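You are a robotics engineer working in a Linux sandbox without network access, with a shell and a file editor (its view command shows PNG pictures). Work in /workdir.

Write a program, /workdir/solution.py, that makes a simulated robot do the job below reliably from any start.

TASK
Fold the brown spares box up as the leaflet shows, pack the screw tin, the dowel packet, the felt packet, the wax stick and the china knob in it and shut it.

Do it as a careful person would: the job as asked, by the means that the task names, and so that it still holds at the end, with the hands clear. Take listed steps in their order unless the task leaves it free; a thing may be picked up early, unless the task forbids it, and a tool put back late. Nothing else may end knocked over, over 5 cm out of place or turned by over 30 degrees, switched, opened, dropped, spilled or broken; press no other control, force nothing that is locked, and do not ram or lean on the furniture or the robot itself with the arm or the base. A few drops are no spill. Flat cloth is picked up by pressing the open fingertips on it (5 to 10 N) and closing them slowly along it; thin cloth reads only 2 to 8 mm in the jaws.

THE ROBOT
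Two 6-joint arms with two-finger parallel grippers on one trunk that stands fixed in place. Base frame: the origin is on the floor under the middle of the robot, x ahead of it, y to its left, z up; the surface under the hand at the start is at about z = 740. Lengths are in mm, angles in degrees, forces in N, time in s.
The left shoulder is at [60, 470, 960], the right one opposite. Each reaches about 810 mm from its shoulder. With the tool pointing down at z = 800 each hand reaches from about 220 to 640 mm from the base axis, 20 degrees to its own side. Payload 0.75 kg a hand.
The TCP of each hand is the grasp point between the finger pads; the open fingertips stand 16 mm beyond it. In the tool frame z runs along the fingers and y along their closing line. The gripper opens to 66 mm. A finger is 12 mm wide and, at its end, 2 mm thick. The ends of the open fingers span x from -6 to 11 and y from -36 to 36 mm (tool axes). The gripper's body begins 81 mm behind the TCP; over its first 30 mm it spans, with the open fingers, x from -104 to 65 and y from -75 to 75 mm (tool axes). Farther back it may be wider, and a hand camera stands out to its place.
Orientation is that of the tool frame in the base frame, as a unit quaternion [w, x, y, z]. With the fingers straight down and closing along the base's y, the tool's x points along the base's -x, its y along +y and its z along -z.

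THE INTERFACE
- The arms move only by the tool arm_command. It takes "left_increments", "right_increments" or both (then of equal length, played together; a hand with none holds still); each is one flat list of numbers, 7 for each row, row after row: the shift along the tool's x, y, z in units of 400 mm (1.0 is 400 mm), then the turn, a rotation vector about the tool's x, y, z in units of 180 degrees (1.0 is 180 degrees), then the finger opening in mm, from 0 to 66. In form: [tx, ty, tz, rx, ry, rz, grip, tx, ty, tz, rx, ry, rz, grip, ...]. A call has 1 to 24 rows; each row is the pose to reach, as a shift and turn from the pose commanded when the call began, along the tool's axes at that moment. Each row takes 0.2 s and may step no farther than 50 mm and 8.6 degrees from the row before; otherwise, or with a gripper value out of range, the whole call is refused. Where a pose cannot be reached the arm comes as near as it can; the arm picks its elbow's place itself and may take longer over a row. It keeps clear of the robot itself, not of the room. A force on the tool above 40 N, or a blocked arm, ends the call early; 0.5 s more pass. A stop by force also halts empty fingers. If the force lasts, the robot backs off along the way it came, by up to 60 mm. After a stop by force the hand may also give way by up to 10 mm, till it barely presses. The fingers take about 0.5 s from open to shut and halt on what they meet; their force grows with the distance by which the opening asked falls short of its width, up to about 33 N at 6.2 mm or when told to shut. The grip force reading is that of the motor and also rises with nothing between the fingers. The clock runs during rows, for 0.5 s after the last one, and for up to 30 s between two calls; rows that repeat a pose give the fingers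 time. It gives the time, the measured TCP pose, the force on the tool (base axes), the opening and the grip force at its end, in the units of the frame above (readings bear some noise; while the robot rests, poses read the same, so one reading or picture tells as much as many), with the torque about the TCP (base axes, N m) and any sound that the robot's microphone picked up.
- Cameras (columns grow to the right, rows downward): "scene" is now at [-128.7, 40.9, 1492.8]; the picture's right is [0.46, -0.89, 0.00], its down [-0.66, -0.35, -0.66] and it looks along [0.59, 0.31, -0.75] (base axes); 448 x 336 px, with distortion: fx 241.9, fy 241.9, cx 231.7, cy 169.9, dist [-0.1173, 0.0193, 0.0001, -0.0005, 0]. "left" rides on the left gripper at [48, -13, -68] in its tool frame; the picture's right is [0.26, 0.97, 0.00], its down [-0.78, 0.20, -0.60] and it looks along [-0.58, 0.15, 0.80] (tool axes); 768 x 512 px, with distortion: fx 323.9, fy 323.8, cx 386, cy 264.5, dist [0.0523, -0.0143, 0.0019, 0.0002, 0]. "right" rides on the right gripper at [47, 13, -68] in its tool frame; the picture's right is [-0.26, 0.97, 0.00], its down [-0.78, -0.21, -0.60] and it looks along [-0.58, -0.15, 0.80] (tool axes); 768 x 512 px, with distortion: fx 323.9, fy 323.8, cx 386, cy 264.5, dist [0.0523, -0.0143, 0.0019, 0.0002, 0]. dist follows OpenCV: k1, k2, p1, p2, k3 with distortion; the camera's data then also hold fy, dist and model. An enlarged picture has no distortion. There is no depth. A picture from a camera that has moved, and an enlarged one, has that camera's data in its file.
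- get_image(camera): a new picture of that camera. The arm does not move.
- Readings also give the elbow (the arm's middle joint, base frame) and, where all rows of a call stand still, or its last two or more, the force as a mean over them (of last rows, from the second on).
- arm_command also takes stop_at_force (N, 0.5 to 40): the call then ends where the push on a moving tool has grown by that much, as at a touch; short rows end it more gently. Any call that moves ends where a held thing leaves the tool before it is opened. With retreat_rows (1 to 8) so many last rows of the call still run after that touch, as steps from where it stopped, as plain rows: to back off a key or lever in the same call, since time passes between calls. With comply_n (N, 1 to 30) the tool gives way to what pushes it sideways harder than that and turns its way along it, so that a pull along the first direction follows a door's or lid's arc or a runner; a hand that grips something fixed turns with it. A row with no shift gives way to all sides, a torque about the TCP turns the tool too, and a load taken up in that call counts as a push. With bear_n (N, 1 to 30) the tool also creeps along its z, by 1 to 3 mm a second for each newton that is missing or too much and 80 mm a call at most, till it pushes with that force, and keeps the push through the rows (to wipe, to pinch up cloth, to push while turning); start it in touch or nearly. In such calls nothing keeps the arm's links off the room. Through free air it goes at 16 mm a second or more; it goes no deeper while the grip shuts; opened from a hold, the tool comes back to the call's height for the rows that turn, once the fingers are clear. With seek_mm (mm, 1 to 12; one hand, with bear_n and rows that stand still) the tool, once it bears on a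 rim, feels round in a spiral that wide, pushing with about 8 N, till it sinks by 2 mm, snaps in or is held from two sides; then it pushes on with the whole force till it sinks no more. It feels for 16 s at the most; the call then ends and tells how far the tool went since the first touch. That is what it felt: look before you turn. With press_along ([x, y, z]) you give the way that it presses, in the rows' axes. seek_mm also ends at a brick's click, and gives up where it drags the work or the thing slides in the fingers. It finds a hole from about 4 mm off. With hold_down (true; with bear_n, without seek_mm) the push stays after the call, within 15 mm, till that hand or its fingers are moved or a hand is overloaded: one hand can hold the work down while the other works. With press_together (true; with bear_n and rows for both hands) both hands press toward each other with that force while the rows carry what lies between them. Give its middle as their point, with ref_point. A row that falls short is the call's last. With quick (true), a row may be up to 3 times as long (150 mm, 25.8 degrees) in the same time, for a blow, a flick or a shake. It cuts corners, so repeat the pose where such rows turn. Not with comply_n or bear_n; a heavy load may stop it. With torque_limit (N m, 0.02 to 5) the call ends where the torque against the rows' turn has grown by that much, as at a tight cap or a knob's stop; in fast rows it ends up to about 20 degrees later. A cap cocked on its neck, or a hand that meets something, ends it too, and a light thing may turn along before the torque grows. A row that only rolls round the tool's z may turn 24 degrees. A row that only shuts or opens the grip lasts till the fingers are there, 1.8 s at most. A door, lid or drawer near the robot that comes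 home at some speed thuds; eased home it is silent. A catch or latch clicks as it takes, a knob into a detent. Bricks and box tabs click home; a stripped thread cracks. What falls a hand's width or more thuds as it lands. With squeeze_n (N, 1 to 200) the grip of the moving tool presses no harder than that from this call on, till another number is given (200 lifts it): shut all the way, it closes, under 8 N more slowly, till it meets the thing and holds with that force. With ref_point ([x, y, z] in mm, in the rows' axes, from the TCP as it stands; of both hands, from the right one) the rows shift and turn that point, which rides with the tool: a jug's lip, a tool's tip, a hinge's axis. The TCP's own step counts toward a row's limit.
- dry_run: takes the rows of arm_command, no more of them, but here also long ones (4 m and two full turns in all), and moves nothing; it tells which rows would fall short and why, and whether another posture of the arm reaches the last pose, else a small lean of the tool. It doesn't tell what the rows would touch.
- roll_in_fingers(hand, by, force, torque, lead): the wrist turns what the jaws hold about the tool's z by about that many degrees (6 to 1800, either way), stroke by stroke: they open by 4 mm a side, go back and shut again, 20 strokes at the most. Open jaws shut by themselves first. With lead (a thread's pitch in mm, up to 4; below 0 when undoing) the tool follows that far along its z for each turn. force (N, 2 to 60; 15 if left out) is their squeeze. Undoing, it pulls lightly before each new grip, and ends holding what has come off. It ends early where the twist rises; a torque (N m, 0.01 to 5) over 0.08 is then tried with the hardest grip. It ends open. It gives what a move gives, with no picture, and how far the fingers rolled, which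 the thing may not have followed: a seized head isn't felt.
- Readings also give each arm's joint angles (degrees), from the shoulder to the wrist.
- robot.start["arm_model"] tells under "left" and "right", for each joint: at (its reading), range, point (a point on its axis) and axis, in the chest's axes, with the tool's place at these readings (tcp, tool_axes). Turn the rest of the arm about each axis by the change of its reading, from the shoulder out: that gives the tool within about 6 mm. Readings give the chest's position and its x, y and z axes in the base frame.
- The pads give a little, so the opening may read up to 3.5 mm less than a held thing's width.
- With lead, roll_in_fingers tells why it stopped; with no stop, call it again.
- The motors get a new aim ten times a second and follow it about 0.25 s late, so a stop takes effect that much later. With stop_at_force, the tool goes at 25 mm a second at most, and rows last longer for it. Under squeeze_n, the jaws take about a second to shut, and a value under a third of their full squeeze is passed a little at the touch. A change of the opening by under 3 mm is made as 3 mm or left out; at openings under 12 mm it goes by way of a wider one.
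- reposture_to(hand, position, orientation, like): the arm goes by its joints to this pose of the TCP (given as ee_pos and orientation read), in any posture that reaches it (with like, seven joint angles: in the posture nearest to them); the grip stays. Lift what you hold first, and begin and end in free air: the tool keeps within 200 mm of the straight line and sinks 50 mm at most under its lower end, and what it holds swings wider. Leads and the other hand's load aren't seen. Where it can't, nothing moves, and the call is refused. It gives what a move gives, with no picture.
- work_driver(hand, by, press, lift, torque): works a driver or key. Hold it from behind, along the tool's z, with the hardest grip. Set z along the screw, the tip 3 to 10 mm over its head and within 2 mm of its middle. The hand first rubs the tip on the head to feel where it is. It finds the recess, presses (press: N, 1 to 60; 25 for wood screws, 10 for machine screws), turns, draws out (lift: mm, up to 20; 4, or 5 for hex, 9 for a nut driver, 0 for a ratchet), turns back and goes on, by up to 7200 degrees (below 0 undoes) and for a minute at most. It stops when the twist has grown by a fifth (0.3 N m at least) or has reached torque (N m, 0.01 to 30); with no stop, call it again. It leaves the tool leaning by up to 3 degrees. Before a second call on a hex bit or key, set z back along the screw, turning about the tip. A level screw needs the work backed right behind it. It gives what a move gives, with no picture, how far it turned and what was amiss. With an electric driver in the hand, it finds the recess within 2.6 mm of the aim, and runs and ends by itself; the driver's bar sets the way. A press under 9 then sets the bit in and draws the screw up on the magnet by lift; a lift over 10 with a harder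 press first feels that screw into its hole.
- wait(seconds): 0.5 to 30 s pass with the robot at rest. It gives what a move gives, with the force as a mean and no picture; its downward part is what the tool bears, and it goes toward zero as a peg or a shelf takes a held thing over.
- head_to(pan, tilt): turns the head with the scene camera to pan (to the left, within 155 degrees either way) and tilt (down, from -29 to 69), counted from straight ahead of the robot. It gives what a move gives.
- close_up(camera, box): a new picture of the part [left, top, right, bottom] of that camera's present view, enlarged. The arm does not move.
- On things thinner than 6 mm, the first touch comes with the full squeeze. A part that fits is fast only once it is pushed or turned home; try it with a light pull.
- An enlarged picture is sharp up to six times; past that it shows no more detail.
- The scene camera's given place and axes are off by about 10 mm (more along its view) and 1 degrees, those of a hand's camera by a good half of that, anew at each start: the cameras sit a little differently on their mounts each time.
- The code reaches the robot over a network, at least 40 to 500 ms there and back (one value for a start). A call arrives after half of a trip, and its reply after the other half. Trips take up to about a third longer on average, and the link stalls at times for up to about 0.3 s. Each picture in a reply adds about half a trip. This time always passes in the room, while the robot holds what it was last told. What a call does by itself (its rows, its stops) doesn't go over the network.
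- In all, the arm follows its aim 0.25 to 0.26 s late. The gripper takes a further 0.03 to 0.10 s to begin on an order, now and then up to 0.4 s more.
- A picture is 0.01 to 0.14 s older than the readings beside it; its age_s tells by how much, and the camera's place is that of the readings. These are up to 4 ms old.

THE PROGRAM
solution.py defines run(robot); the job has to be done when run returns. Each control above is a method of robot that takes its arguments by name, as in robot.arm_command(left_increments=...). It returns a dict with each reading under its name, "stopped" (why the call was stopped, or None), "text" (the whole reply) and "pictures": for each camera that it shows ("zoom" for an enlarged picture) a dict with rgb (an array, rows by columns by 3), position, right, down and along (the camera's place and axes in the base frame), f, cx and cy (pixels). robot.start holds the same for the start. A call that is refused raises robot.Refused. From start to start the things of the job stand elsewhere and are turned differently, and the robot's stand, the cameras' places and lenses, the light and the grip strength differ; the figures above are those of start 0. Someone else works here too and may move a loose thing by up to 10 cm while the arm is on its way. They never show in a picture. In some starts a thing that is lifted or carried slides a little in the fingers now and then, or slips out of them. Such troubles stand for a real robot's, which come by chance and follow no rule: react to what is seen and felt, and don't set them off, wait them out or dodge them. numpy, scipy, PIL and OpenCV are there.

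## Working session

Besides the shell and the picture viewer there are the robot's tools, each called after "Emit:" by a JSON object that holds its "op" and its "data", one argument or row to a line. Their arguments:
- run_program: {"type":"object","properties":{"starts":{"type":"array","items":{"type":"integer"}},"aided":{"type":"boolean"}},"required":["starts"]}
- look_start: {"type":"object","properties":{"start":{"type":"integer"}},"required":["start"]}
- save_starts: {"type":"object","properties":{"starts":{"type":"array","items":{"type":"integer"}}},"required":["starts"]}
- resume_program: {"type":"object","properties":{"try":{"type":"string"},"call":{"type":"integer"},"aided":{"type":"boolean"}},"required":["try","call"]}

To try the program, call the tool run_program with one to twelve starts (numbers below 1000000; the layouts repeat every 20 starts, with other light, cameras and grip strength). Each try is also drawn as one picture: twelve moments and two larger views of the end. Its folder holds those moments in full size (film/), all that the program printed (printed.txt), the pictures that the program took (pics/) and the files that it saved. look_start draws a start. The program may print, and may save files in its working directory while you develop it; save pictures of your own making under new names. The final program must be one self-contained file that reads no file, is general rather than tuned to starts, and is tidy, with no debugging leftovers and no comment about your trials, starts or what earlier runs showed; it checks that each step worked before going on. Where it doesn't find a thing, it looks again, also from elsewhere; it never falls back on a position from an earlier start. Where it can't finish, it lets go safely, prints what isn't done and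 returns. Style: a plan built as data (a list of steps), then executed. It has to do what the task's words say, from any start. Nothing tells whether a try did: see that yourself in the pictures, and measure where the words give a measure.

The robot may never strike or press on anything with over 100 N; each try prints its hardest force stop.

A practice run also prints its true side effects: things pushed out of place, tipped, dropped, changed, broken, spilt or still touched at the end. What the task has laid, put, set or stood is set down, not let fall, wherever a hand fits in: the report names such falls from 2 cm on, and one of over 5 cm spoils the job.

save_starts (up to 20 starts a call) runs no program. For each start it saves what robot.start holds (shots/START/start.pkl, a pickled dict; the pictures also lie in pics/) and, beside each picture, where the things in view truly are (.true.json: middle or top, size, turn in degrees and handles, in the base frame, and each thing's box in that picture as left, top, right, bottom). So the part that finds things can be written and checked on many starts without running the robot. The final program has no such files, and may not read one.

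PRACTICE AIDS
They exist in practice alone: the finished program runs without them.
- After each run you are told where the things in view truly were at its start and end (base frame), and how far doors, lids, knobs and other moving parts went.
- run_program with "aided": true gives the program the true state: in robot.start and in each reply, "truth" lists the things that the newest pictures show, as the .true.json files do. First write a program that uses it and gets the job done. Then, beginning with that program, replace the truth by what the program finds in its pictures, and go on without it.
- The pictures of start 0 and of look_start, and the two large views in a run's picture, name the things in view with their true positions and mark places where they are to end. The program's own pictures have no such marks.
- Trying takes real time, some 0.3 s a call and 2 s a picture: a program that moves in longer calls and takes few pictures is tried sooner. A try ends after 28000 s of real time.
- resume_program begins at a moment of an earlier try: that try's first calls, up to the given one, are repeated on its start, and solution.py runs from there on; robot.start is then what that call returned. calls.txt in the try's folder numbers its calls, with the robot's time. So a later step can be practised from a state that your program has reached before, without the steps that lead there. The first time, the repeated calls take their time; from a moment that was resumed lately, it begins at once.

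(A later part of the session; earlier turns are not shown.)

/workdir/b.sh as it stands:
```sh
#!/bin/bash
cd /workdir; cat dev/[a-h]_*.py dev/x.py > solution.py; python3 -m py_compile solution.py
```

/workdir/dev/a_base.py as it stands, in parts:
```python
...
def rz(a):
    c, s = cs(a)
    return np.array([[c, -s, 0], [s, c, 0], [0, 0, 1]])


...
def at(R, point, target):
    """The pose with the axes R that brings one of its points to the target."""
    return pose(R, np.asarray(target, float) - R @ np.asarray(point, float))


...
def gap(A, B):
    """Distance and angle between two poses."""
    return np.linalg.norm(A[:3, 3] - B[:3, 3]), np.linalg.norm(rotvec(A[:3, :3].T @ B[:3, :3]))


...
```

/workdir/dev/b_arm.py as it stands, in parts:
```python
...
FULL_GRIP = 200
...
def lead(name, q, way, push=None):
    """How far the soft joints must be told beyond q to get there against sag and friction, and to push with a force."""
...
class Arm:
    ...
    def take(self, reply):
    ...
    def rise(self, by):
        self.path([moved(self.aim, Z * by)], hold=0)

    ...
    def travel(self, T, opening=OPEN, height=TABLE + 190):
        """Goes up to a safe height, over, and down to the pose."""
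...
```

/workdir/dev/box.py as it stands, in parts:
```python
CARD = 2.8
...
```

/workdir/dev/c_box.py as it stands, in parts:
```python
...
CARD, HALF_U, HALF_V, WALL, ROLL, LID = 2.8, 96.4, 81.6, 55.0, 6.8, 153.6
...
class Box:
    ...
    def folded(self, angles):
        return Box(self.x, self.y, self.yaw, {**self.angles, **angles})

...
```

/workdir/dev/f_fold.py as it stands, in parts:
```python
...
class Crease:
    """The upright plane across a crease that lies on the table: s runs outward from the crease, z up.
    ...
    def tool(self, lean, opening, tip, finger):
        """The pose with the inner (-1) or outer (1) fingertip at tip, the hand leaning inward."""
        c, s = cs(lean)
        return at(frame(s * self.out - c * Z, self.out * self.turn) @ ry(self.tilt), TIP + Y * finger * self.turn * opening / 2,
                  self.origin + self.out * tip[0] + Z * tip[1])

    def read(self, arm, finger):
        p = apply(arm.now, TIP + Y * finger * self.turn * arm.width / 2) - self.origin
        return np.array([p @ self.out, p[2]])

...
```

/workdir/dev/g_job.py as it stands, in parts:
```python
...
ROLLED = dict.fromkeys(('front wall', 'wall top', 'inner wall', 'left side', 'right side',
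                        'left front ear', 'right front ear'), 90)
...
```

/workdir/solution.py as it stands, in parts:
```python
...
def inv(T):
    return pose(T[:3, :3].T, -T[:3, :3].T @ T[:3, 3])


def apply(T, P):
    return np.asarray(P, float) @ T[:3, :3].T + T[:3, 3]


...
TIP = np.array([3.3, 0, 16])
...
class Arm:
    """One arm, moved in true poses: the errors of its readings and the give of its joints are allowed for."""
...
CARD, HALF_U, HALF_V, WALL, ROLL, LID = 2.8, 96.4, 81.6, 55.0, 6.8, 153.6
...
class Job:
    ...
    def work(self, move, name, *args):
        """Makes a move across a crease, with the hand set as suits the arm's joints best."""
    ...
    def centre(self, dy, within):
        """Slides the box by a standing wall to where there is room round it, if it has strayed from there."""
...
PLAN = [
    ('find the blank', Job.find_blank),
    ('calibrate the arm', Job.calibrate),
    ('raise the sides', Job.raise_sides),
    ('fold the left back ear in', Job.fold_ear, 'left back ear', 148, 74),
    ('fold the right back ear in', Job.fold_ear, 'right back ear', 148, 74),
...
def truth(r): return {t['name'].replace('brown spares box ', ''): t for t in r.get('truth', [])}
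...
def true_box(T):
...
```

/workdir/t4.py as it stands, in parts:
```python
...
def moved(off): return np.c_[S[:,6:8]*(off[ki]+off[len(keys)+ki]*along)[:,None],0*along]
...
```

Emit:
{"op": "run_program", "data": {
  "starts": [300,320,325,326],
  "aided": true
}}

```text
start 300: the program ran to its end; ended at 1465 s after 1011 calls; force stops 0; side effects: none; picture: runs/123_start300/film.png
truly, at the start (base frame, mm): brown spares box middle [469.0, 388.0, 741.0], turned 36.0 degrees; screw tin middle [464.0, 103.0, 753.0], turned -92.0 degrees; brown spares box inside top [468.0, 389.0, 743.0], turned 36.0 degrees; dowel packet middle [371.0, 82.0, 753.0], turned -86.0 degrees; felt packet middle [458.0, 19.0, 752.0], turned -100.0 degrees; wax stick middle [366.0, -34.0, 752.0], turned -97.0 degrees; china knob middle [457.0, -59.0, 756.0], turned -92.0 degrees; flat grey tray middle [414.0, 22.0, 745.0], turned -92.0 degrees; brown spares box left side middle [369.0, 315.0, 741.0], turned to 0.0 degrees (shut 90.0, open 0.0); brown spares box left back ear middle [305.0, 402.0, 741.0], turned to 0.0 degrees (shut 90.0, open 0.0); brown spares box left front ear middle [432.0, 228.0, 741.0], turned to -0.0 degrees (shut 90.0, open 0.0); brown spares box left lid wing middle [250.0, 496.0, 741.0], turned to 0.0 degrees (shut 90.0, open 0.0); brown spares box back wall middle [404.0, 476.0, 741.0], turned to -0.0 degrees (shut 90.0, open 0.0); brown spares box front wall middle [533.0, 300.0, 741.0], turned to -0.0 degrees (shut 90.0, open 0.0)
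truly, at the end (base frame, mm): brown spares box middle [408.0, 479.0, 742.0], turned -17.0 degrees; screw tin middle [464.0, 103.0, 753.0], turned -92.0 degrees; brown spares box inside top [408.0, 481.0, 743.0], turned -17.0 degrees; dowel packet middle [371.0, 82.0, 753.0], turned -86.0 degrees; felt packet middle [458.0, 19.0, 752.0], turned -100.0 degrees; wax stick middle [366.0, -34.0, 752.0], turned -97.0 degrees; china knob middle [457.0, -59.0, 756.0], turned -92.0 degrees; brown spares box wall top middle [381.0, 391.0, 798.0], turned to 50.6 degrees (shut 90.0, open 0.0); brown spares box inner wall middle [389.0, 418.0, 792.0], turned to 70.4 degrees (shut 90.0, open 0.0); brown spares box front wall middle [383.0, 395.0, 768.0], turned to 76.9 degrees (shut 90.0, open 0.0); brown spares box left side middle [315.0, 507.0, 769.0], turned to 89.3 degrees (shut 90.0, open 0.0); brown spares box right side middle [500.0, 451.0, 769.0], turned to 89.3 degrees (shut 90.0, open 0.0); brown spares box left back ear middle [366.0, 578.0, 770.0], turned to 80.4 degrees (shut 90.0, open 0.0); brown spares box right back ear middle [496.0, 539.0, 769.0], turned to 81.4 degrees (shut 90.0, open 0.0); brown spares box back wall middle [439.0, 584.0, 742.0], turned to -0.2 degrees (shut 90.0, open 0.0); brown spares box lid middle [468.0, 684.0, 742.0], turned to 0.2 degrees (shut 90.0, open 0.0)
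truly, parts that move: brown spares box left side turns from 90 (shut) to 0 (open) degrees: 0 at the start, 0 to 147 on the way, 89.3 at the end; brown spares box left back ear turns from 90 (shut) to 0 (open) degrees: 0 at the start, -28 to 142.7 on the way, 80.4 at the end; brown spares box left front ear turns from 90 (shut) to 0 (open) degrees: -0 at the start, -28 to 146.2 on the way, 88.7 at the end; brown spares box left lid wing turns from 90 (shut) to 0 (open) degrees: 0 at the start, -0.1 to 0.1 on the way, -0.1 at the end; brown spares box back wall turns from 90 (shut) to 0 (open) degrees: -0 at the start, -0.3 to 0.2 on the way, -0.2 at the end; brown spares box front wall turns from 90 (shut) to 0 (open) degrees: -0 at the start, -0.1 to 110.1 on the way, 76.9 at the end; brown spares box lid turns from 90 (shut) to 0 (open) degrees: -0 at the start, -0 to 0.8 on the way, 0.2 at the end; brown spares box right back ear turns from 90 (shut) to 0 (open) degrees: 0 at the start, -37 to 143.4 on the way, 81.4 at the end

0@0 
1@1 calibrated 0.85 
2@61 L >ls=18 B+9+7+1| sq71 >ls=36| sq121 >ls=68| >| sq153 (ls=147 lfe=-28 lbe=-28) >ls=85 lfe=-11 lbe=-11 B+11+0+0| L >rs=15 B-10+1-1| sq67 >rs=30 B-8+1-0| sq90 >rs=51| [t5 m25]~squeeze1080 sq161 (ls=84 rs=146 lfe=-11 rfe=-20 lbe=-11 rbe=-20) >rs=85 rfe=-7 rbe=-7 B-13+0-0| [t5 m25]sq165 (rs=151 rfe=-37 rbe=-37) >rs=90 rfe=-16 rbe=-16 B-18+0-1| >| 
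3@398 ear148 >ls=72 lbe=82| 
4@434 ear147 >rs=84 rbe=84| 
5@470 ear132 >lfe=78| 
6@505 ear142 >ls=75 rfe=81| 
7@540 L >wt=13 B-0+8-0| sq61 >wt=21| ~squeeze1080 sq71 >wt=26 B-2+14-0| >| sq79 >wt=34 B-3+8-1| sq121 >wt=65 B-3+10-0| sq149 >wt=88| 
8@752 L >fw=23| >| ~squeeze1080 sq77 >lfe=86 fw=32 wt=83 B-3+18-1| ~squeeze1080 ~squeeze1080 sq114 (ls=58 rs=59 lfe=146 rfe=147 lbe=81 rbe=82 fw=110 wt=61) >ls=69 rs=72 lfe=80 rfe=89 fw=56 wt=73 B-2+9-1| 
9@875 sq95 >ls=82 lfe=84| sq95 >ls=82 lfe=93 rfe=86| 
10@930 sq95 >rs=90 lfe=86 B-8+1+0| 
11@959 pinch11 w22 F2 y448 (ls=90 rs=90 lfe=90 rfe=90 fw=90 wt=32 iw=129) open w40 F3 y456 () >ls=90 lfe=90 rfe=90 fw=90 wt=90 iw=90 B-28+42-15 q0.45 ERR fw:90/77 wt:90/51 iw:90/70| >lbe=69 rbe=69 B-31+31-15 q0.42 ERR lbe:69/80 rbe:69/81 fw:90/77 wt:90/51 iw:90/70 xy-3,-11| RAISED the box does not look as it should
FAILED roll

start 320: the program ran to its end; ended at 1584 s after 1060 calls; force stops 0; side effects: none; picture: runs/123_start320/film.png
truly, at the start (base frame, mm): brown spares box middle [469.0, 388.0, 741.0], turned 36.0 degrees; screw tin middle [464.0, 103.0, 753.0], turned -92.0 degrees; brown spares box inside top [468.0, 389.0, 743.0], turned 36.0 degrees; dowel packet middle [371.0, 82.0, 753.0], turned -86.0 degrees; felt packet middle [458.0, 19.0, 752.0], turned -100.0 degrees; wax stick middle [366.0, -34.0, 752.0], turned -97.0 degrees; china knob middle [457.0, -59.0, 756.0], turned -92.0 degrees; brown spares box left side middle [369.0, 315.0, 741.0], turned to 0.0 degrees (shut 90.0, open 0.0); brown spares box left front ear middle [432.0, 228.0, 741.0], turned to -0.0 degrees (shut 90.0, open 0.0); flat grey tray middle [414.0, 22.0, 745.0], turned -92.0 degrees; brown spares box left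 back ear middle [305.0, 402.0, 741.0], turned to 0.0 degrees (shut 90.0, open 0.0); brown spares box front wall middle [533.0, 300.0, 741.0], turned to -0.0 degrees (shut 90.0, open 0.0); brown spares box wall top middle [551.0, 275.0, 741.0], turned to -0.0 degrees (shut 90.0, open 0.0); brown spares box back wall middle [404.0, 476.0, 741.0], turned to -0.0 degrees (shut 90.0, open 0.0); brown spares box inner wall middle [569.0, 250.0, 741.0], turned to -0.0 degrees (shut 90.0, open 0.0); brown spares box left lid wing middle [250.0, 496.0, 741.0], turned to 0.0 degrees (shut 90.0, open 0.0)
truly, at the end (base frame, mm): brown spares box middle [436.0, 450.0, 742.0], turned -2.0 degrees; screw tin middle [464.0, 103.0, 753.0], turned -92.0 degrees; brown spares box inside top [436.0, 451.0, 743.0], turned -2.0 degrees; dowel packet middle [371.0, 82.0, 753.0], turned -86.0 degrees; felt packet middle [458.0, 19.0, 752.0], turned -100.0 degrees; wax stick middle [366.0, -34.0, 752.0], turned -97.0 degrees; china knob middle [457.0, -59.0, 756.0], turned -92.0 degrees; brown spares box wall top middle [433.0, 371.0, 796.0], turned to 93.5 degrees (shut 90.0, open 0.0); brown spares box inner wall middle [433.0, 375.0, 769.0], turned to 85.8 degrees (shut 90.0, open 0.0); brown spares box front wall middle [433.0, 368.0, 769.0], turned to 89.5 degrees (shut 90.0, open 0.0); brown spares box right side middle [532.0, 446.0, 769.0], turned to 90.6 degrees (shut 90.0, open 0.0); brown spares box left side middle [340.0, 453.0, 769.0], turned to 91.2 degrees (shut 90.0, open 0.0); brown spares box right back ear middle [506.0, 530.0, 769.0], turned to 81.0 degrees (shut 90.0, open 0.0); brown spares box left back ear middle [372.0, 536.0, 768.0], turned to 79.2 degrees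 (shut 90.0, open 0.0); brown spares box back wall middle [440.0, 559.0, 742.0], turned to -0.1 degrees (shut 90.0, open 0.0); brown spares box lid middle [443.0, 663.0, 741.0], turned to 0.1 degrees (shut 90.0, open 0.0)
truly, parts that move: brown spares box left side turns from 90 (shut) to 0 (open) degrees: 0 at the start, 0 to 152.8 on the way, 91.2 at the end; brown spares box left front ear turns from 90 (shut) to 0 (open) degrees: -0 at the start, -52.6 to 152.3 on the way, 89.6 at the end; brown spares box left back ear turns from 90 (shut) to 0 (open) degrees: 0 at the start, -52.6 to 139.3 on the way, 79.2 at the end; brown spares box front wall turns from 90 (shut) to 0 (open) degrees: -0 at the start, -0.5 to 111.3 on the way, 89.5 at the end; brown spares box wall top turns from 90 (shut) to 0 (open) degrees: -0 at the start, -0 to 146.1 on the way, 93.5 at the end; brown spares box back wall turns from 90 (shut) to 0 (open) degrees: -0 at the start, -4.9 to 0.3 on the way, -0.1 at the end; brown spares box inner wall turns from 90 (shut) to 0 (open) degrees: -0 at the start, -0 to 108.8 on the way, 85.8 at the end; brown spares box left lid wing turns from 90 (shut) to 0 (open) degrees: 0 at the start, 0 to 0.2 on the way, 0.2 at the end

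0@0 
1@1 calibrated 0.83 
2@62 ~lift1032 L >ls=18 B+9+7+1| ~squeeze1080 sq71 >ls=31 B+9+7-1| sq122 >ls=70| >| ~squeeze1080 sq152 (ls=142 lfe=-17 lbe=-17) >ls=79 B+16+0+1| ~squeeze1080 sq155 (ls=153 lfe=-53 lbe=-53) >ls=86 lfe=-23 lbe=-24 B+11+1+0| [t0 m13]L >ls=90 rs=13 B-11+0-0| sq65 >rs=33 B-12+1-1| sq122 >rs=71| [t5 m25]sq163 (ls=89 rs=146 lfe=-25 rfe=-20 lbe=-26 rbe=-20) >rs=86 rfe=-6 rbe=-6 B-24+1-1| [t5 m25]sq165 (rs=150 rfe=-32 rbe=-32) >rs=89 rfe=-14 rbe=-14 B-20+1-1| >| 
3@434 ear116 >lbe=34 B+42-8+11| >| ear150 >ls=78 lbe=80| 
4@523 ear149 >rs=79 rbe=83| 
5@559 ear134 >ls=84 lfe=79| 
6@594 ear143 >rfe=83| 
7@629 ~lift1032 L >wt=11 B-1+13-1| sq59 >wt=22 B-2+9-1 ERR wt:22/18| >| sq72 >wt=35 B-2+8-0 ERR wt:35/29| sq121 >wt=66 B-2+8-0 ERR wt:66/60| sq149 >wt=89 ERR wt:89/83| 
8@814 L >lfe=74 fw=19 B-1+11-1| >lfe=79| sq72 >fw=31 B-3+8-1| sq90 >rs=83 lfe=85 fw=49 wt=74| ~squeeze1080 sq119 (ls=58 rs=58 lfe=150 rfe=150 lbe=79 rbe=81 fw=111 wt=49 iw=3) >ls=72 rs=73 lfe=104 rbe=78 fw=60 B+0+14-1| 
9@965 sq95 >ls=87 lfe=94 rfe=90 rbe=82| 
10@993 sq95 >ls=91 rs=90 lfe=90| 
11@1022 pinch1 w8 F5 y450 (ls=91 rs=91 lfe=90 rfe=90 fw=90 wt=77 iw=104) open w40 F1 y449 click (wt=83 iw=96) >fw=90 wt=90 iw=90 B+1+14-0| 
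111@1049

 old0 tip s-5.5 z60.9 F [ 0.  -0.8  1.4] fw90 wt83 iw96  
 old1 tip s-6.1 z56.6 F [ 1.1 -0.4 10.1] fw90 wt93 iw86  
 old2 tip s-5.5 z94.6 F [ 0.5  0.3 -2.1] fw90 wt94 iw86  
 new0 tip s-6.8 z61.2 F [ 0.6 -0.5  1.4] fw90 wt94 iw86  
 new1 tip s-7.5 z56.5 F [-1.2  0.6 20.6] fw90 wt94 iw86  
 new2 tip s-6.8 z96.6 F [-1.  -0.3 -2.2] fw90 wt94 iw86  
12@1060

start 325: the program ran to its end; ended at 1464 s after 1010 calls; force stops 0; side effects: none; picture: runs/123_start325/film.png
truly, at the start (base frame, mm): brown spares box middle [466.0, 350.0, 741.0], turned 19.0 degrees; screw tin middle [387.0, -89.0, 753.0], turned 71.0 degrees; brown spares box inside top [466.0, 352.0, 743.0], turned 19.0 degrees; dowel packet middle [482.0, -96.0, 753.0], turned 77.0 degrees; felt packet middle [417.0, -10.0, 752.0], turned 63.0 degrees; wax stick middle [521.0, 14.0, 752.0], turned 66.0 degrees; china knob middle [441.0, 65.0, 756.0], turned 71.0 degrees; flat grey tray middle [458.0, -26.0, 745.0], turned 71.0 degrees; brown spares box left front ear middle [383.0, 208.0, 741.0], turned to -0.0 degrees (shut 90.0, open 0.0); brown spares box left side middle [349.0, 310.0, 741.0], turned to 0.0 degrees (shut 90.0, open 0.0); brown spares box front wall middle [501.0, 246.0, 741.0], turned to -0.0 degrees (shut 90.0, open 0.0); brown spares box wall top middle [511.0, 217.0, 741.0], turned to -0.0 degrees (shut 90.0, open 0.0); brown spares box inner wall middle [521.0, 188.0, 741.0], turned to -0.0 degrees (shut 90.0, open 0.0); brown spares box left back ear middle [314.0, 412.0, 741.0], turned to 0.0 degrees (shut 90.0, open 0.0); brown spares box back wall middle [431.0, 453.0, 741.0], turned to -0.0 degrees (shut 90.0, open 0.0); brown spares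 box right front ear middle [618.0, 288.0, 741.0], turned to -0.0 degrees (shut 90.0, open 0.0)
truly, at the end (base frame, mm): brown spares box middle [442.0, 415.0, 742.0], turned -2.0 degrees; screw tin middle [387.0, -89.0, 753.0], turned 71.0 degrees; brown spares box inside top [442.0, 417.0, 743.0], turned -2.0 degrees; dowel packet middle [482.0, -96.0, 753.0], turned 77.0 degrees; felt packet middle [417.0, -10.0, 752.0], turned 63.0 degrees; wax stick middle [521.0, 14.0, 752.0], turned 66.0 degrees; china knob middle [441.0, 65.0, 756.0], turned 71.0 degrees; brown spares box wall top middle [438.0, 337.0, 796.0], turned to 94.7 degrees (shut 90.0, open 0.0); brown spares box inner wall middle [438.0, 341.0, 769.0], turned to 84.5 degrees (shut 90.0, open 0.0); brown spares box front wall middle [438.0, 333.0, 769.0], turned to 89.5 degrees (shut 90.0, open 0.0); brown spares box right side middle [538.0, 411.0, 769.0], turned to 89.9 degrees (shut 90.0, open 0.0); brown spares box left side middle [345.0, 419.0, 769.0], turned to 89.8 degrees (shut 90.0, open 0.0); brown spares box right back ear middle [513.0, 495.0, 769.0], turned to 80.9 degrees (shut 90.0, open 0.0); brown spares box left back ear middle [378.0, 502.0, 769.0], turned to 78.4 degrees (shut 90.0, open 0.0); brown spares box back wall middle [446.0, 524.0, 742.0], turned to -0.1 degrees (shut 90.0, open 0.0); brown spares box lid middle [451.0, 628.0, 741.0], turned to 0.0 degrees (shut 90.0, open 0.0)
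truly, parts that move: brown spares box left front ear turns from 90 (shut) to 0 (open) degrees: -0 at the start, -35.9 to 150.8 on the way, 89.6 at the end; brown spares box left side turns from 90 (shut) to 0 (open) degrees: 0 at the start, 0 to 148.5 on the way, 89.8 at the end; brown spares box front wall turns from 90 (shut) to 0 (open) degrees: -0 at the start, -0.1 to 108.7 on the way, 89.5 at the end; brown spares box wall top turns from 90 (shut) to 0 (open) degrees: -0 at the start, -0 to 150.5 on the way, 94.7 at the end; brown spares box inner wall turns from 90 (shut) to 0 (open) degrees: -0 at the start, -2 to 108.9 on the way, 84.5 at the end; brown spares box left back ear turns from 90 (shut) to 0 (open) degrees: 0 at the start, -35.9 to 140.6 on the way, 78.4 at the end; brown spares box back wall turns from 90 (shut) to 0 (open) degrees: -0 at the start, -0.1 to 0.2 on the way, -0.1 at the end; brown spares box right front ear turns from 90 (shut) to 0 (open) degrees: -0 at the start, -28.8 to 151 on the way, 89.6 at the end

0@0 
1@1 calibrated 0.92 
2@60 L >ls=21 B+8+3+0| ~squeeze1080 sq76 >ls=42| sq121 >ls=70| >| sq152 (ls=148 lfe=-36 lbe=-36) >ls=85 lfe=-15 lbe=-15 B+12-0+0| [t0 m13]L >rs=22 B-11+1-0| ~squeeze1080 sq77 >rs=38 B-21+2-1| sq122 >rs=71| sq162 (ls=85 rs=149 lfe=-15 rfe=-29 lbe=-16 rbe=-29) >rs=88 rfe=-11 rbe=-11 B-16+1-0| >| 
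3@370 ear141 >ls=77 lbe=79| 
4@406 ear149 >rs=74 rbe=83| 
5@442 ear137 >lfe=81| 
6@477 ear137 >rs=79 rfe=82| 
7@513 L >wt=5 B-1+9-0| ~lift1032 L >wt=14 B-2+11-1| sq62 >wt=26| >| sq79 >wt=36| sq121 >wt=64 B-1+9-0| sq149 >wt=87| 
8@739 L >fw=16 B-1+16-1| >| sq67 >fw=30| sq88 >lfe=94 fw=46 wt=73| sq119 (ls=61 rs=62 lfe=147 rfe=148 lbe=78 rbe=81 fw=109 wt=60) >ls=69 rs=71 lfe=100 rfe=85 fw=55 B-1+17-1| 
9@889 sq94 >ls=83 lfe=87| sq94 >ls=83| 
10@944 sq95 >rs=88 rfe=90| 
11@972 ~turn_do1187 pinch0 w8 F2 y416 (ls=90 rs=90 lfe=90 rfe=90 fw=90 wt=71 iw=109) open w40 F2 y415 click (wt=83 iw=96) >ls=90 fw=90 wt=90 iw=90 B+3+16+0| 
111@999

 old0 tip s-5.8 z60.4 F [-0.8  0.3  1.6] fw90 wt83 iw96  
 old1 tip s-6.9 z56.4 F [-0.3 -0.9 15.8] fw90 wt95 iw84  
 old2 tip s-5.5 z95.6 F [-0.3  0.7 -1.9] fw90 wt95 iw84  
 new0 tip s-5.7 z61.4 F [1.  0.3 1.6] fw90 wt95 iw84  
 new1 tip s-6.7 z56.7 F [-2.8  0.6 18.9] fw90 wt95 iw84  
 new2 tip s-6.3 z95.0 F [-0.7  0.3 -2.6] fw90 wt95 iw84  
12@1010

start 326: the program ran to its end; ended at 1565 s after 975 calls; force stops 0; side effects: none; picture: runs/123_start326/film.png
truly, at the start (base frame, mm): brown spares box middle [484.0, 311.0, 741.0], turned 5.0 degrees; screw tin middle [525.0, -54.0, 753.0], turned 179.0 degrees; brown spares box inside top [484.0, 313.0, 743.0], turned 5.0 degrees; dowel packet middle [502.0, 39.0, 753.0], turned -175.0 degrees; felt packet middle [440.0, -50.0, 752.0], turned 171.0 degrees; wax stick middle [386.0, 41.0, 752.0], turned 174.0 degrees; china knob middle [362.0, -51.0, 756.0], turned 179.0 degrees; flat grey tray middle [443.0, -6.0, 745.0], turned 179.0 degrees; brown spares box left front ear middle [370.0, 193.0, 741.0], turned to -0.0 degrees (shut 90.0, open 0.0); brown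 spares box left side middle [360.0, 300.0, 741.0], turned to 0.0 degrees (shut 90.0, open 0.0); brown spares box inner wall middle [500.0, 141.0, 741.0], turned to -0.0 degrees (shut 90.0, open 0.0); brown spares box wall top middle [497.0, 171.0, 741.0], turned to -0.0 degrees (shut 90.0, open 0.0); brown spares box front wall middle [494.0, 202.0, 741.0], turned to -0.0 degrees (shut 90.0, open 0.0); brown spares box left back ear middle [351.0, 407.0, 741.0], turned to 0.0 degrees (shut 90.0, open 0.0)
truly, at the end (base frame, mm): brown spares box middle [440.0, 370.0, 742.0], turned 0.0 degrees; screw tin middle [525.0, -54.0, 753.0], turned 179.0 degrees; brown spares box inside top [440.0, 371.0, 743.0], turned 0.0 degrees; dowel packet middle [502.0, 39.0, 753.0], turned -175.0 degrees; felt packet middle [440.0, -50.0, 752.0], turned 171.0 degrees; wax stick middle [386.0, 41.0, 752.0], turned 174.0 degrees; china knob middle [362.0, -51.0, 756.0], turned 179.0 degrees; brown spares box wall top middle [441.0, 291.0, 796.0], turned to 94.7 degrees (shut 90.0, open 0.0); brown spares box inner wall middle [441.0, 295.0, 769.0], turned to 84.5 degrees (shut 90.0, open 0.0); brown spares box front wall middle [441.0, 288.0, 769.0], turned to 89.5 degrees (shut 90.0, open 0.0); brown spares box right side middle [536.0, 370.0, 769.0], turned to 90.1 degrees (shut 90.0, open 0.0); brown spares box left side middle [343.0, 369.0, 769.0], turned to 89.8 degrees (shut 90.0, open 0.0); brown spares box right back ear middle [507.0, 453.0, 769.0], turned to 80.2 degrees (shut 90.0, open 0.0); brown spares box left back ear middle [372.0, 450.0, 769.0], turned to 84.3 degrees (shut 90.0, open 0.0); brown spares box back wall middle [439.0, 479.0, 742.0], turned to -0.0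 degrees (shut 90.0, open 0.0); brown spares box lid middle [438.0, 583.0, 741.0], turned to 0.0 degrees (shut 90.0, open 0.0)
truly, parts that move: brown spares box left front ear turns from 90 (shut) to 0 (open) degrees: -0 at the start, -33 to 149.2 on the way, 89.6 at the end; brown spares box left side turns from 90 (shut) to 0 (open) degrees: 0 at the start, 0 to 148.2 on the way, 89.8 at the end; brown spares box inner wall turns from 90 (shut) to 0 (open) degrees: -0 at the start, -1.2 to 108.6 on the way, 84.5 at the end; brown spares box wall top turns from 90 (shut) to 0 (open) degrees: -0 at the start, -0.1 to 150.3 on the way, 94.7 at the end; brown spares box front wall turns from 90 (shut) to 0 (open) degrees: -0 at the start, -0.1 to 107.6 on the way, 89.5 at the end; brown spares box left back ear turns from 90 (shut) to 0 (open) degrees: 0 at the start, -33 to 146.9 on the way, 84.3 at the end; brown spares box back wall turns from 90 (shut) to 0 (open) degrees: -0 at the start, -0.4 to -0 on the way, -0 at the end; brown spares box left lid wing turns from 90 (shut) to 0 (open) degrees: 0 at the start, 0 to 0.1 on the way, 0.1 at the end

0@0 
1@1 calibrated 0.98 
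2@55 L >ls=22 B+10+2+1| ~squeeze1080 sq77 >ls=43| [t0 m13]sq121 >ls=69| >| sq153 (ls=148 lfe=-33 lbe=-33) >ls=86 lfe=-14 lbe=-14 B+10+0+0| [t0 m14]L >rs=22 B-9+1-0| ~squeeze1080 sq77 >rs=38 B-20+2-1| sq121 >rs=72| sq162 (ls=85 rs=150 lfe=-14 rfe=-35 lbe=-14 rbe=-36) >rs=89 rfe=-14 rbe=-15 B-15+1-0| >| 
3@352 ear102 >ls=82 lbe=56| ear149 >ls=74 lbe=86| 
4@416 ear148 >rs=80 rbe=82| 
5@451 ear135 >lfe=80| 
6@486 ear142 >rfe=83| 
7@521 L >wt=11 B-1+9-1| sq59 >ls=78 wt=18| sq67 >wt=29 B-1+9-0| >| sq82 >wt=43| sq122 >wt=67| sq150 (ls=78 rs=80 lfe=92 rfe=93 lbe=85 rbe=81 wt=150 iw=8) >wt=88| 
8@732 L >lfe=74 fw=23 B-2+9-1| ~squeeze1080 sq77 >lfe=87 fw=39 wt=79| >| ~squeeze1080 sq115 (ls=63 rs=63 lfe=148 rfe=148 fw=108 wt=65 iw=-1) >ls=70 rs=72 lfe=104 fw=56 wt=72 B-1+14-0| 
9@853 sq95 >ls=83 lfe=87 rfe=87| sq94 >ls=87| 
10@908 sq94 >rs=90| 
11@936 ~turn_do1187 pinch1 w8 F4 y367 (ls=90 rs=90 lfe=90 rfe=90 fw=90 wt=72 iw=109) open w40 F2 y366 click (wt=83 iw=96) >fw=90 wt=90 iw=90 B+1+21+0| 
111@964

 old0 tip s-6.2 z59.7 F [1.2 0.1 1.1] fw90 wt83 iw96  
 old1 tip s-7.3 z55.6 F [ 0.8  0.6 14.5] fw90 wt94 iw85  
 old2 tip s-5.6 z96.2 F [ 0.2 -0.1 -1.9] fw90 wt95 iw85  
 new0 tip s-7.3 z61.3 F [1.4 0.4 1.3] fw90 wt95 iw85  
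 new1 tip s-8.0 z56.1 F [-0.9  1.3 17. ] fw90 wt95 iw84  
 new2 tip s-5.9 z96.7 F [ 0.2  0.7 -2.5] fw90 wt95 iw84  
12@975
```

```bash
cd /workdir; sed -n 176,223p dev/f_fold.py | grep -n "note"; cat > dev/x.py <<'E'
RESUME=('123_start300',11); STOP=12; VERBOSE=[]; MAXLOOK=0
CUR=[None]
def note(arm,tag):
    if arm.robot is None or CUR[0] is None: return
    c=CUR[0]; b=true_box(truth(arm.reply))
    def rel(f):
        q=apply(inv(b.pose),apply(arm.now,TIP+Y*f*c.turn*arm.width/2)); return '%.0f,%.0f'%(-q[1]-HALF_V,q[2])
    print(tag,'w%.0f'%arm.width,'F%.0f'%np.linalg.norm(arm.force),rel(-1),rel(1),'|%.0f %.0f %.0f e%.0f %.0f'%tuple(b[n] for n in ('front wall','wall top','inner wall','left front ear','right front ear')),'click' if 'click' in arm.reply['text'] else '')
_path=Arm.path
def path(self,*a,**k):
    import traceback
    _path(self,*a,**k)
    f=traceback.extract_stack()[-2]
    if f.name not in ('travel','rise','let_go'): note(self,'%s%d'%(f.name[:4],f.lineno%100))
Arm.path=path
_note=note
def note(arm,tag):
    if tag[-1].isdigit() and not tag.startswith('pinch'): _note(arm,tag)
def spy(move):
    def go(arm,c):
        CUR[0]=c if arm.robot else None
        try: move(arm,c)
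        finally: CUR[0]=None
    go.__name__=move.__name__
    return go
def roll_front(self):
    self.centre(20,45)
    self.work(spy(roll_over),'front wall')
    return True
PLAN[11]=('roll',roll_front)
E
./b.sh; grep -n "def roll_over" solution.py
```

```text
17:    note(arm, '.roof')
34:    note(arm, '.down')
36:    note(arm, '.down^')
41:        note(arm, '.down%d' % reached)
1143:def roll_over(arm, c, spot=42, drag=10):
```

Emit:
{"op": "resume_program", "data": {
  "try": "123_start300",
  "call": 959,
  "aided": true
}}

```text
start 300: the program ran to its end; ended at 1397 s after 15 calls; force stops 0; side effects: none; picture: runs/124_start300/film.png
truly, at the start (base frame, mm): brown spares box middle [469.0, 388.0, 741.0], turned 36.0 degrees; screw tin middle [464.0, 103.0, 753.0], turned -92.0 degrees; brown spares box inside top [468.0, 389.0, 743.0], turned 36.0 degrees; dowel packet middle [371.0, 82.0, 753.0], turned -86.0 degrees; felt packet middle [458.0, 19.0, 752.0], turned -100.0 degrees; wax stick middle [366.0, -34.0, 752.0], turned -97.0 degrees; china knob middle [457.0, -59.0, 756.0], turned -92.0 degrees; flat grey tray middle [414.0, 22.0, 745.0], turned -92.0 degrees; brown spares box left side middle [369.0, 315.0, 741.0], turned to 0.0 degrees (shut 90.0, open 0.0); brown spares box left back ear middle [305.0, 402.0, 741.0], turned to 0.0 degrees (shut 90.0, open 0.0); brown spares box left front ear middle [432.0, 228.0, 741.0], turned to -0.0 degrees (shut 90.0, open 0.0); brown spares box left lid wing middle [250.0, 496.0, 741.0], turned to 0.0 degrees (shut 90.0, open 0.0); brown spares box back wall middle [404.0, 476.0, 741.0], turned to -0.0 degrees (shut 90.0, open 0.0); brown spares box front wall middle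 [533.0, 300.0, 741.0], turned to -0.0 degrees (shut 90.0, open 0.0)
truly, at the end (base frame, mm): brown spares box middle [437.0, 453.0, 742.0], turned -1.0 degrees; screw tin middle [464.0, 103.0, 753.0], turned -92.0 degrees; brown spares box inside top [437.0, 455.0, 743.0], turned -1.0 degrees; dowel packet middle [371.0, 82.0, 753.0], turned -86.0 degrees; felt packet middle [458.0, 19.0, 752.0], turned -100.0 degrees; wax stick middle [366.0, -34.0, 752.0], turned -97.0 degrees; china knob middle [457.0, -59.0, 756.0], turned -92.0 degrees; brown spares box wall top middle [435.0, 375.0, 797.0], turned to 85.3 degrees (shut 90.0, open 0.0); brown spares box inner wall middle [435.0, 378.0, 770.0], turned to 94.0 degrees (shut 90.0, open 0.0); brown spares box front wall middle [435.0, 371.0, 769.0], turned to 89.5 degrees (shut 90.0, open 0.0); brown spares box left front ear middle [368.0, 376.0, 769.0], turned to 89.6 degrees (shut 90.0, open 0.0); brown spares box right front ear middle [502.0, 373.0, 769.0], turned to 89.6 degrees (shut 90.0, open 0.0); brown spares box left side middle [340.0, 455.0, 769.0], turned to 89.1 degrees (shut 90.0, open 0.0); brown spares box right side middle [534.0, 451.0, 769.0], turned to 90.1 degrees (shut 90.0, open 0.0); brown spares box left back ear middle [371.0, 538.0, 770.0], turned to 80.8 degrees (shut 90.0, open 0.0); brown spares box right back ear middle [506.0, 534.0, 769.0], turned to 81.9 degrees (shut 90.0, open 0.0)
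truly, parts that move: brown spares box left side turns from 90 (shut) to 0 (open) degrees: 0 at the start, 0 to 147 on the way, 89.1 at the end; brown spares box left back ear turns from 90 (shut) to 0 (open) degrees: 0 at the start, -28 to 142.7 on the way, 80.8 at the end; brown spares box left front ear turns from 90 (shut) to 0 (open) degrees: -0 at the start, -28 to 146.2 on the way, 89.6 at the end; brown spares box left lid wing turns from 90 (shut) to 0 (open) degrees: 0 at the start, 0 to 0.1 on the way, 0.1 at the end; brown spares box back wall turns from 90 (shut) to 0 (open) degrees: -0 at the start, -0.3 to 0.2 on the way, 0 at the end; brown spares box front wall turns from 90 (shut) to 0 (open) degrees: -0 at the start, -0.1 to 110.1 on the way, 89.5 at the end; brown spares box lid turns from 90 (shut) to 0 (open) degrees: -0 at the start, -0 to 0.8 on the way, -0 at the end; brown spares box right back ear turns from 90 (shut) to 0 (open) degrees: 0 at the start, -37 to 143.4 on the way, 81.9 at the end

11@959 roll56 w66 F2 9,82 70,58 |56 73 -1 e84 87 
roll57 w53 F2 -39,58 10,38 |82 93 2 e107 89 
turn74 w50 F20 -42,52 7,40 |84 93 9 e107 89 
turn76 w53 F4 -41,58 8,37 |80 96 3 e95 89 
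turn80 w48 F15 -41,43 6,36 |83 80 37 e96 92 
.down19 w48 F15 -41,43 6,36 |83 80 37 e96 92 
turn80 w42 F2 -38,32 4,32 |86 82 48 e89 89 
.down36 w42 F2 -38,32 4,32 |86 82 48 e89 89 
turn80 w34 F5 -28,23 6,23 |89 97 50 e90 90 
.down56 w34 F5 -28,23 6,23 |89 97 50 e90 90 
turn87 w25 F7 -24,21 2,21 |89 98 58 e90 90 
pinc95 w35 F5 -34,7 1,7 |89 97 54 e90 90 
pinc97 w17 F4 -16,6 1,6 |89 75 96 e90 90 
pinc2 w8 F6 -7,5 1,5 |90 77 103 e90 90 
pinc4 w40 F1 -24,5 17,5 |90 85 94 e90 90 click

12@974
```

```bash
cd /workdir; sed -n 957,992p runs/123_start300/calls.txt | awk '{printf "%s %s %s; ", $1,$2,substr($4,1,3)}'; echo; cat runs/124_start300/calls.txt | tail -17| awk '{printf "%s %s %s; ", $1,$2,substr($4,1,3)}'; echo; for r in runs/122_start3*; do python3 - $r <<'E'
import sys
L=[l.split() for l in open(sys.argv[1]+'/calls.txt')]
print(sys.argv[1][-3:],len(L),end='; ')
E
done
```

```text
957 1368.4 wai; 958 1368.4 get; 959 1369.6 wai; 960 1372.8 rep; 961 1374.2 arm; 962 1375.7 arm; 963 1380.1 arm; 964 1381.2 arm; 965 1382.7 arm; 966 1384.3 arm; 967 1385.2 arm; 968 1386.8 arm; 969 1387.9 arm; 970 1389.4 arm; 971 1391.2 arm; 972 1393.2 arm; 973 1396.5 arm; 974 1399.8 arm; 975 1403.2 arm; 976 1406.5 arm; 977 1409.9 arm; 978 1413.3 arm; 979 1416.6 arm; 980 1420.0 arm; 981 1423.3 arm; 982 1426.7 arm; 983 1430.0 arm; 984 1433.4 arm; 985 1434.7 arm; 986 1436.1 arm; 987 1437.2 arm; 988 1438.5 rep; 989 1439.5 wai; 990 1439.6 get; 991 1440.8 wai; 992 1442.3 rep; 
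958 1368.4 get; 959 1369.6 wai; 960 1371.2 rep; 961 1372.6 arm; 962 1374.1 arm; 963 1378.5 arm; 964 1379.6 arm; 965 1381.0 arm; 966 1382.5 arm; 967 1383.7 arm; 968 1385.3 arm; 969 1386.7 arm; 970 1388.1 arm; 971 1390.5 arm; 972 1393.9 arm; 973 1396.1 arm; 974 1397.4 arm; 
300 891; 303 1344; 304 1407; 307 1396; 309 1651; 311 1613; 313 1527; 314 1396; 316 1396; 317 1473; 318 1424; 319 1357; 
```

```bash
cd /workdir; python3 - <<'E'
s=open('dev/x.py').read()
s=s[:s.index('def roll_front')]+'''
def test(arm,c):
    note(arm,'at0')
    for lean in (0,5,10,15,0):
        arm.path([c.tool(lean, arm.width, (2, 4+max(lean,0)*.2), 1)], deg=3, hold=3)
def roll_front(self):
    arm=self.arm; arm.take(self.robot.start); arm.aim_q=arm.q.copy(); arm.sent=arm.q+lead('left',arm.q,0); arm.grip=0
    b=true_box(truth(arm.reply)); print(b.x,b.y,self.box.x,self.box.y)
    best=None
    for turn in (1,-1):
        for tilt in (0,5,-5,10,-10):
            c=Crease(self.box,'front wall',turn,tilt); c.origin=c.origin-14*c.out
            g=gap(c.tool(0,arm.width,(2,4),1),arm.now)
            if best is None or sum(g)<best[0]: best=(sum(g),c,g)
    print(best[2]); spy(test)(arm,best[1])
    return True
PLAN[11]=('roll',roll_front)
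'''
open('dev/x.py','w').write(s)
E
./b.sh
```

```text
(no output)
```

Emit:
{"op": "resume_program", "data": {
  "try": "123_start300",
  "call": 972,
  "aided": true
}}

```text
start 300: the program ran to its end; ended at 1402 s after 5 calls; force stops 0; side effects: spares is still touched; spares front is still touched; spares inner is still touched; picture: runs/125_start300/film.png
truly, at the start (base frame, mm): brown spares box middle [469.0, 388.0, 741.0], turned 36.0 degrees; screw tin middle [464.0, 103.0, 753.0], turned -92.0 degrees; brown spares box inside top [468.0, 389.0, 743.0], turned 36.0 degrees; dowel packet middle [371.0, 82.0, 753.0], turned -86.0 degrees; felt packet middle [458.0, 19.0, 752.0], turned -100.0 degrees; wax stick middle [366.0, -34.0, 752.0], turned -97.0 degrees; china knob middle [457.0, -59.0, 756.0], turned -92.0 degrees; flat grey tray middle [414.0, 22.0, 745.0], turned -92.0 degrees; brown spares box left side middle [369.0, 315.0, 741.0], turned to 0.0 degrees (shut 90.0, open 0.0); brown spares box left back ear middle [305.0, 402.0, 741.0], turned to 0.0 degrees (shut 90.0, open 0.0); brown spares box left front ear middle [432.0, 228.0, 741.0], turned to -0.0 degrees (shut 90.0, open 0.0); brown spares box left lid wing middle [250.0, 496.0, 741.0], turned to 0.0 degrees (shut 90.0, open 0.0); brown spares box back wall middle [404.0, 476.0, 741.0], turned to -0.0 degrees (shut 90.0, open 0.0); brown spares box front wall middle [533.0, 300.0, 741.0], turned to -0.0 degrees (shut 90.0, open 0.0)
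truly, at the end (base frame, mm): brown spares box middle [437.0, 453.0, 750.0], turned -1.0 degrees; screw tin middle [464.0, 103.0, 753.0], turned -92.0 degrees; brown spares box inside top [437.0, 454.0, 752.0], turned -1.0 degrees; dowel packet middle [371.0, 82.0, 753.0], turned -86.0 degrees; felt packet middle [458.0, 19.0, 752.0], turned -100.0 degrees; wax stick middle [366.0, -34.0, 752.0], turned -97.0 degrees; china knob middle [457.0, -59.0, 756.0], turned -92.0 degrees; brown spares box front wall middle [436.0, 369.0, 769.0], turned to 90.2 degrees (shut 90.0, open 0.0); brown spares box inner wall middle [436.0, 381.0, 778.0], turned to 127.9 degrees (shut 90.0, open 0.0); brown spares box wall top middle [436.0, 367.0, 799.0], turned to 32.8 degrees (shut 90.0, open 0.0); brown spares box left side middle [340.0, 451.0, 778.0], turned to 87.7 degrees (shut 90.0, open 0.0); brown spares box right side middle [534.0, 449.0, 778.0], turned to 89.8 degrees (shut 90.0, open 0.0); brown spares box left back ear middle [370.0, 533.0, 788.0], turned to 80.8 degrees (shut 90.0, open 0.0); brown spares box right back ear middle [506.0, 531.0, 787.0], turned to 81.9 degrees (shut 90.0, open 0.0); brown spares box back wall middle [439.0, 561.0, 761.0], turned to -1.9 degrees (shut 90.0, open 0.0); brown spares box lid middle [440.0, 665.0, 769.0], turned to -0.7 degrees (shut 90.0, open 0.0)
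truly, parts that move: brown spares box left side turns from 90 (shut) to 0 (open) degrees: 0 at the start, 0 to 91.8 on the way, 87.7 at the end; brown spares box left back ear turns from 90 (shut) to 0 (open) degrees: 0 at the start, 0 to 80.9 on the way, 80.8 at the end; brown spares box left front ear turns from 90 (shut) to 0 (open) degrees: -0 at the start, -0 to 109.2 on the way, 89.6 at the end; brown spares box left lid wing turns from 90 (shut) to 0 (open) degrees: 0 at the start, 0 to 0 on the way, 0 at the end; brown spares box back wall turns from 90 (shut) to 0 (open) degrees: -0 at the start, -2.3 to 1 on the way, -1.9 at the end; brown spares box front wall turns from 90 (shut) to 0 (open) degrees: -0 at the start, -0 to 90.6 on the way, 90.2 at the end; brown spares box inner wall turns from 90 (shut) to 0 (open) degrees: -1 at the start, -1 to 127.9 on the way, 127.9 at the end; brown spares box wall top turns from 90 (shut) to 0 (open) degrees: 72.6 at the start, 32.8 to 97.5 on the way, 32.8 at the end

11@959 433.991594973386 444.7163198378998 434.5104514847665 437.07566229086945
(np.float64(5.183130347974743), np.float64(0.3235886350209735))
at0 w28 F4 -27,4 1,4 |88 50 106 e90 87 
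test59 w28 F12 -28,3 1,4 |88 49 106 e90 87 
test59 w26 F6 -24,2 2,4 |89 49 109 e90 87 
test59 w28 F19 -24,3 3,7 |91 44 114 e91 87 
test59 w32 F21 -24,4 7,12 |91 47 110 e92 87 
test59 w23 F8 -23,4 0,4 |90 33 128 e90 87 

12@964
```

```bash
cd /workdir; python3 - <<'E'
s=open('dev/x.py').read()
s=s[:s.index('def test(arm')]+'''
def pinch_tabs(arm,c):
    arm.path([(c.tool(0, 26, (2, 12), 1), 26)], mm=5, hold=0, squeeze_n=FULL_GRIP)
    arm.path([(c.tool(0, 18, (2, 11), 1), 0)], mm=5, hold=5)
    for _ in range(6):
        if arm.width < 10:
            break
        arm.path([c.tool(lean, arm.width, (2, 11), 1) for lean in (-10, 4, 0)], deg=3, hold=3)
    arm.path([(arm.aim, 40)], hold=2)
    arm.rise(90)
def new_press(arm,c):
    T = c.tool(0, 0, (-6, WALL + CARD), 1) @ at(rz(90), TIP, TIP)
    arm.travel(moved(T, Z * 25), 0)
    arm.path([moved(T, Z * 3)], mm=6, hold=0, squeeze_n=FULL_GRIP)
    arm.path([moved(T, -Z)], mm=2, push=-Z * 14, hold=4)
    arm.path([moved(T, Z*40)], hold=0)
def roll_front(self):
    arm=self.arm; arm.take(self.robot.start); arm.aim_q=arm.q.copy(); arm.sent=arm.q+lead('left',arm.q,0); arm.grip=arm.width
    b=true_box(truth(arm.reply))
    if self.robot.start['time_s']<1300:
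        self.box=b.folded(ROLLED); CUR[0]=Crease(b,'front wall',1,0); _note(arm,'at'); print(arm.force); arm.grip=0; arm.rise(40); _note(arm,'up'); CUR[0]=None
        self.work(spy(new_press),'front wall'); return True
    best=None
    for turn in (1,-1):
        for tilt in (0,5,-5,10,-10):
            c=Crease(self.box,'front wall',turn,tilt); c.origin=c.origin-14*c.out
            g=gap(c.tool(0,arm.width,(2,20),1),arm.now)
            if best is None or sum(g)<best[0]: best=(sum(g),c,g)
    CUR[0]=best[1]; _note(arm,'at'); spy(pinch_tabs)(arm,best[1])
    return True
PLAN[11]=('roll',roll_front)
'''
open('dev/x.py','w').write(s)
E
./b.sh
```

```text
(no output)
```

Emit:
{"op": "resume_program", "data": {
  "try": "123_start300",
  "call": 970,
  "aided": true
}}

```text
start 300: the program ran to its end; ended at 1399 s after 5 calls; force stops 0; side effects: none; picture: runs/126_start300/film.png
truly, at the start (base frame, mm): brown spares box middle [469.0, 388.0, 741.0], turned 36.0 degrees; screw tin middle [464.0, 103.0, 753.0], turned -92.0 degrees; brown spares box inside top [468.0, 389.0, 743.0], turned 36.0 degrees; dowel packet middle [371.0, 82.0, 753.0], turned -86.0 degrees; felt packet middle [458.0, 19.0, 752.0], turned -100.0 degrees; wax stick middle [366.0, -34.0, 752.0], turned -97.0 degrees; china knob middle [457.0, -59.0, 756.0], turned -92.0 degrees; flat grey tray middle [414.0, 22.0, 745.0], turned -92.0 degrees; brown spares box left side middle [369.0, 315.0, 741.0], turned to 0.0 degrees (shut 90.0, open 0.0); brown spares box left back ear middle [305.0, 402.0, 741.0], turned to 0.0 degrees (shut 90.0, open 0.0); brown spares box left front ear middle [432.0, 228.0, 741.0], turned to -0.0 degrees (shut 90.0, open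 0.0); brown spares box left lid wing middle [250.0, 496.0, 741.0], turned to 0.0 degrees (shut 90.0, open 0.0); brown spares box back wall middle [404.0, 476.0, 741.0], turned to -0.0 degrees (shut 90.0, open 0.0); brown spares box front wall middle [533.0, 300.0, 741.0], turned to -0.0 degrees (shut 90.0, open 0.0)
truly, at the end (base frame, mm): brown spares box middle [440.0, 455.0, 742.0], turned -1.0 degrees; screw tin middle [464.0, 103.0, 753.0], turned -92.0 degrees; brown spares box inside top [440.0, 457.0, 743.0], turned -1.0 degrees; dowel packet middle [371.0, 82.0, 753.0], turned -86.0 degrees; felt packet middle [458.0, 19.0, 752.0], turned -100.0 degrees; wax stick middle [366.0, -34.0, 752.0], turned -97.0 degrees; china knob middle [457.0, -59.0, 756.0], turned -92.0 degrees; brown spares box wall top middle [438.0, 377.0, 797.0], turned to 84.2 degrees (shut 90.0, open 0.0); brown spares box inner wall middle [438.0, 381.0, 770.0], turned to 95.0 degrees (shut 90.0, open 0.0); brown spares box front wall middle [438.0, 373.0, 769.0], turned to 89.5 degrees (shut 90.0, open 0.0); brown spares box left side middle [343.0, 458.0, 769.0], turned to 88.9 degrees (shut 90.0, open 0.0); brown spares box right side middle [537.0, 453.0, 769.0], turned to 89.9 degrees (shut 90.0, open 0.0); brown spares box left back ear middle [374.0, 540.0, 770.0], turned to 80.9 degrees (shut 90.0, open 0.0); brown spares box right back ear middle [509.0, 536.0, 769.0], turned to 81.9 degrees (shut 90.0, open 0.0); brown spares box back wall middle [443.0, 565.0, 742.0], turned to -0.1 degrees (shut 90.0, open 0.0); brown spares box lid middle [445.0, 669.0, 741.0], turned to 0.1 degrees (shut 90.0, open 0.0)
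truly, parts that move: brown spares box left side turns from 90 (shut) to 0 (open) degrees: 0 at the start, 0 to 91.8 on the way, 88.9 at the end; brown spares box left back ear turns from 90 (shut) to 0 (open) degrees: 0 at the start, 0 to 80.9 on the way, 80.9 at the end; brown spares box left front ear turns from 90 (shut) to 0 (open) degrees: -0 at the start, -0 to 109.2 on the way, 89.6 at the end; brown spares box left lid wing turns from 90 (shut) to 0 (open) degrees: 0 at the start, 0 to 0 on the way, 0 at the end; brown spares box back wall turns from 90 (shut) to 0 (open) degrees: -0 at the start, -0.4 to -0 on the way, -0.1 at the end; brown spares box front wall turns from 90 (shut) to 0 (open) degrees: -0 at the start, -0 to 89.9 on the way, 89.5 at the end; brown spares box inner wall turns from 90 (shut) to 0 (open) degrees: -1 at the start, -1 to 109 on the way, 95 at the end; brown spares box wall top turns from 90 (shut) to 0 (open) degrees: 72.6 at the start, 71.2 to 97.6 on the way, 84.2 at the end

11@959 at w26 F5 -24,21 2,21 |89 98 57 e90 87 
pinc58 w27 F8 -25,9 2,9 |89 98 62 e90 87 
pinc59 w24 F11 -23,9 1,9 |89 94 67 e90 87 
pinc63 w8 F9 -7,7 1,7 |90 71 109 e90 87 
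pinc64 w40 F1 -23,7 17,8 |90 84 95 e90 87 click

12@964
```

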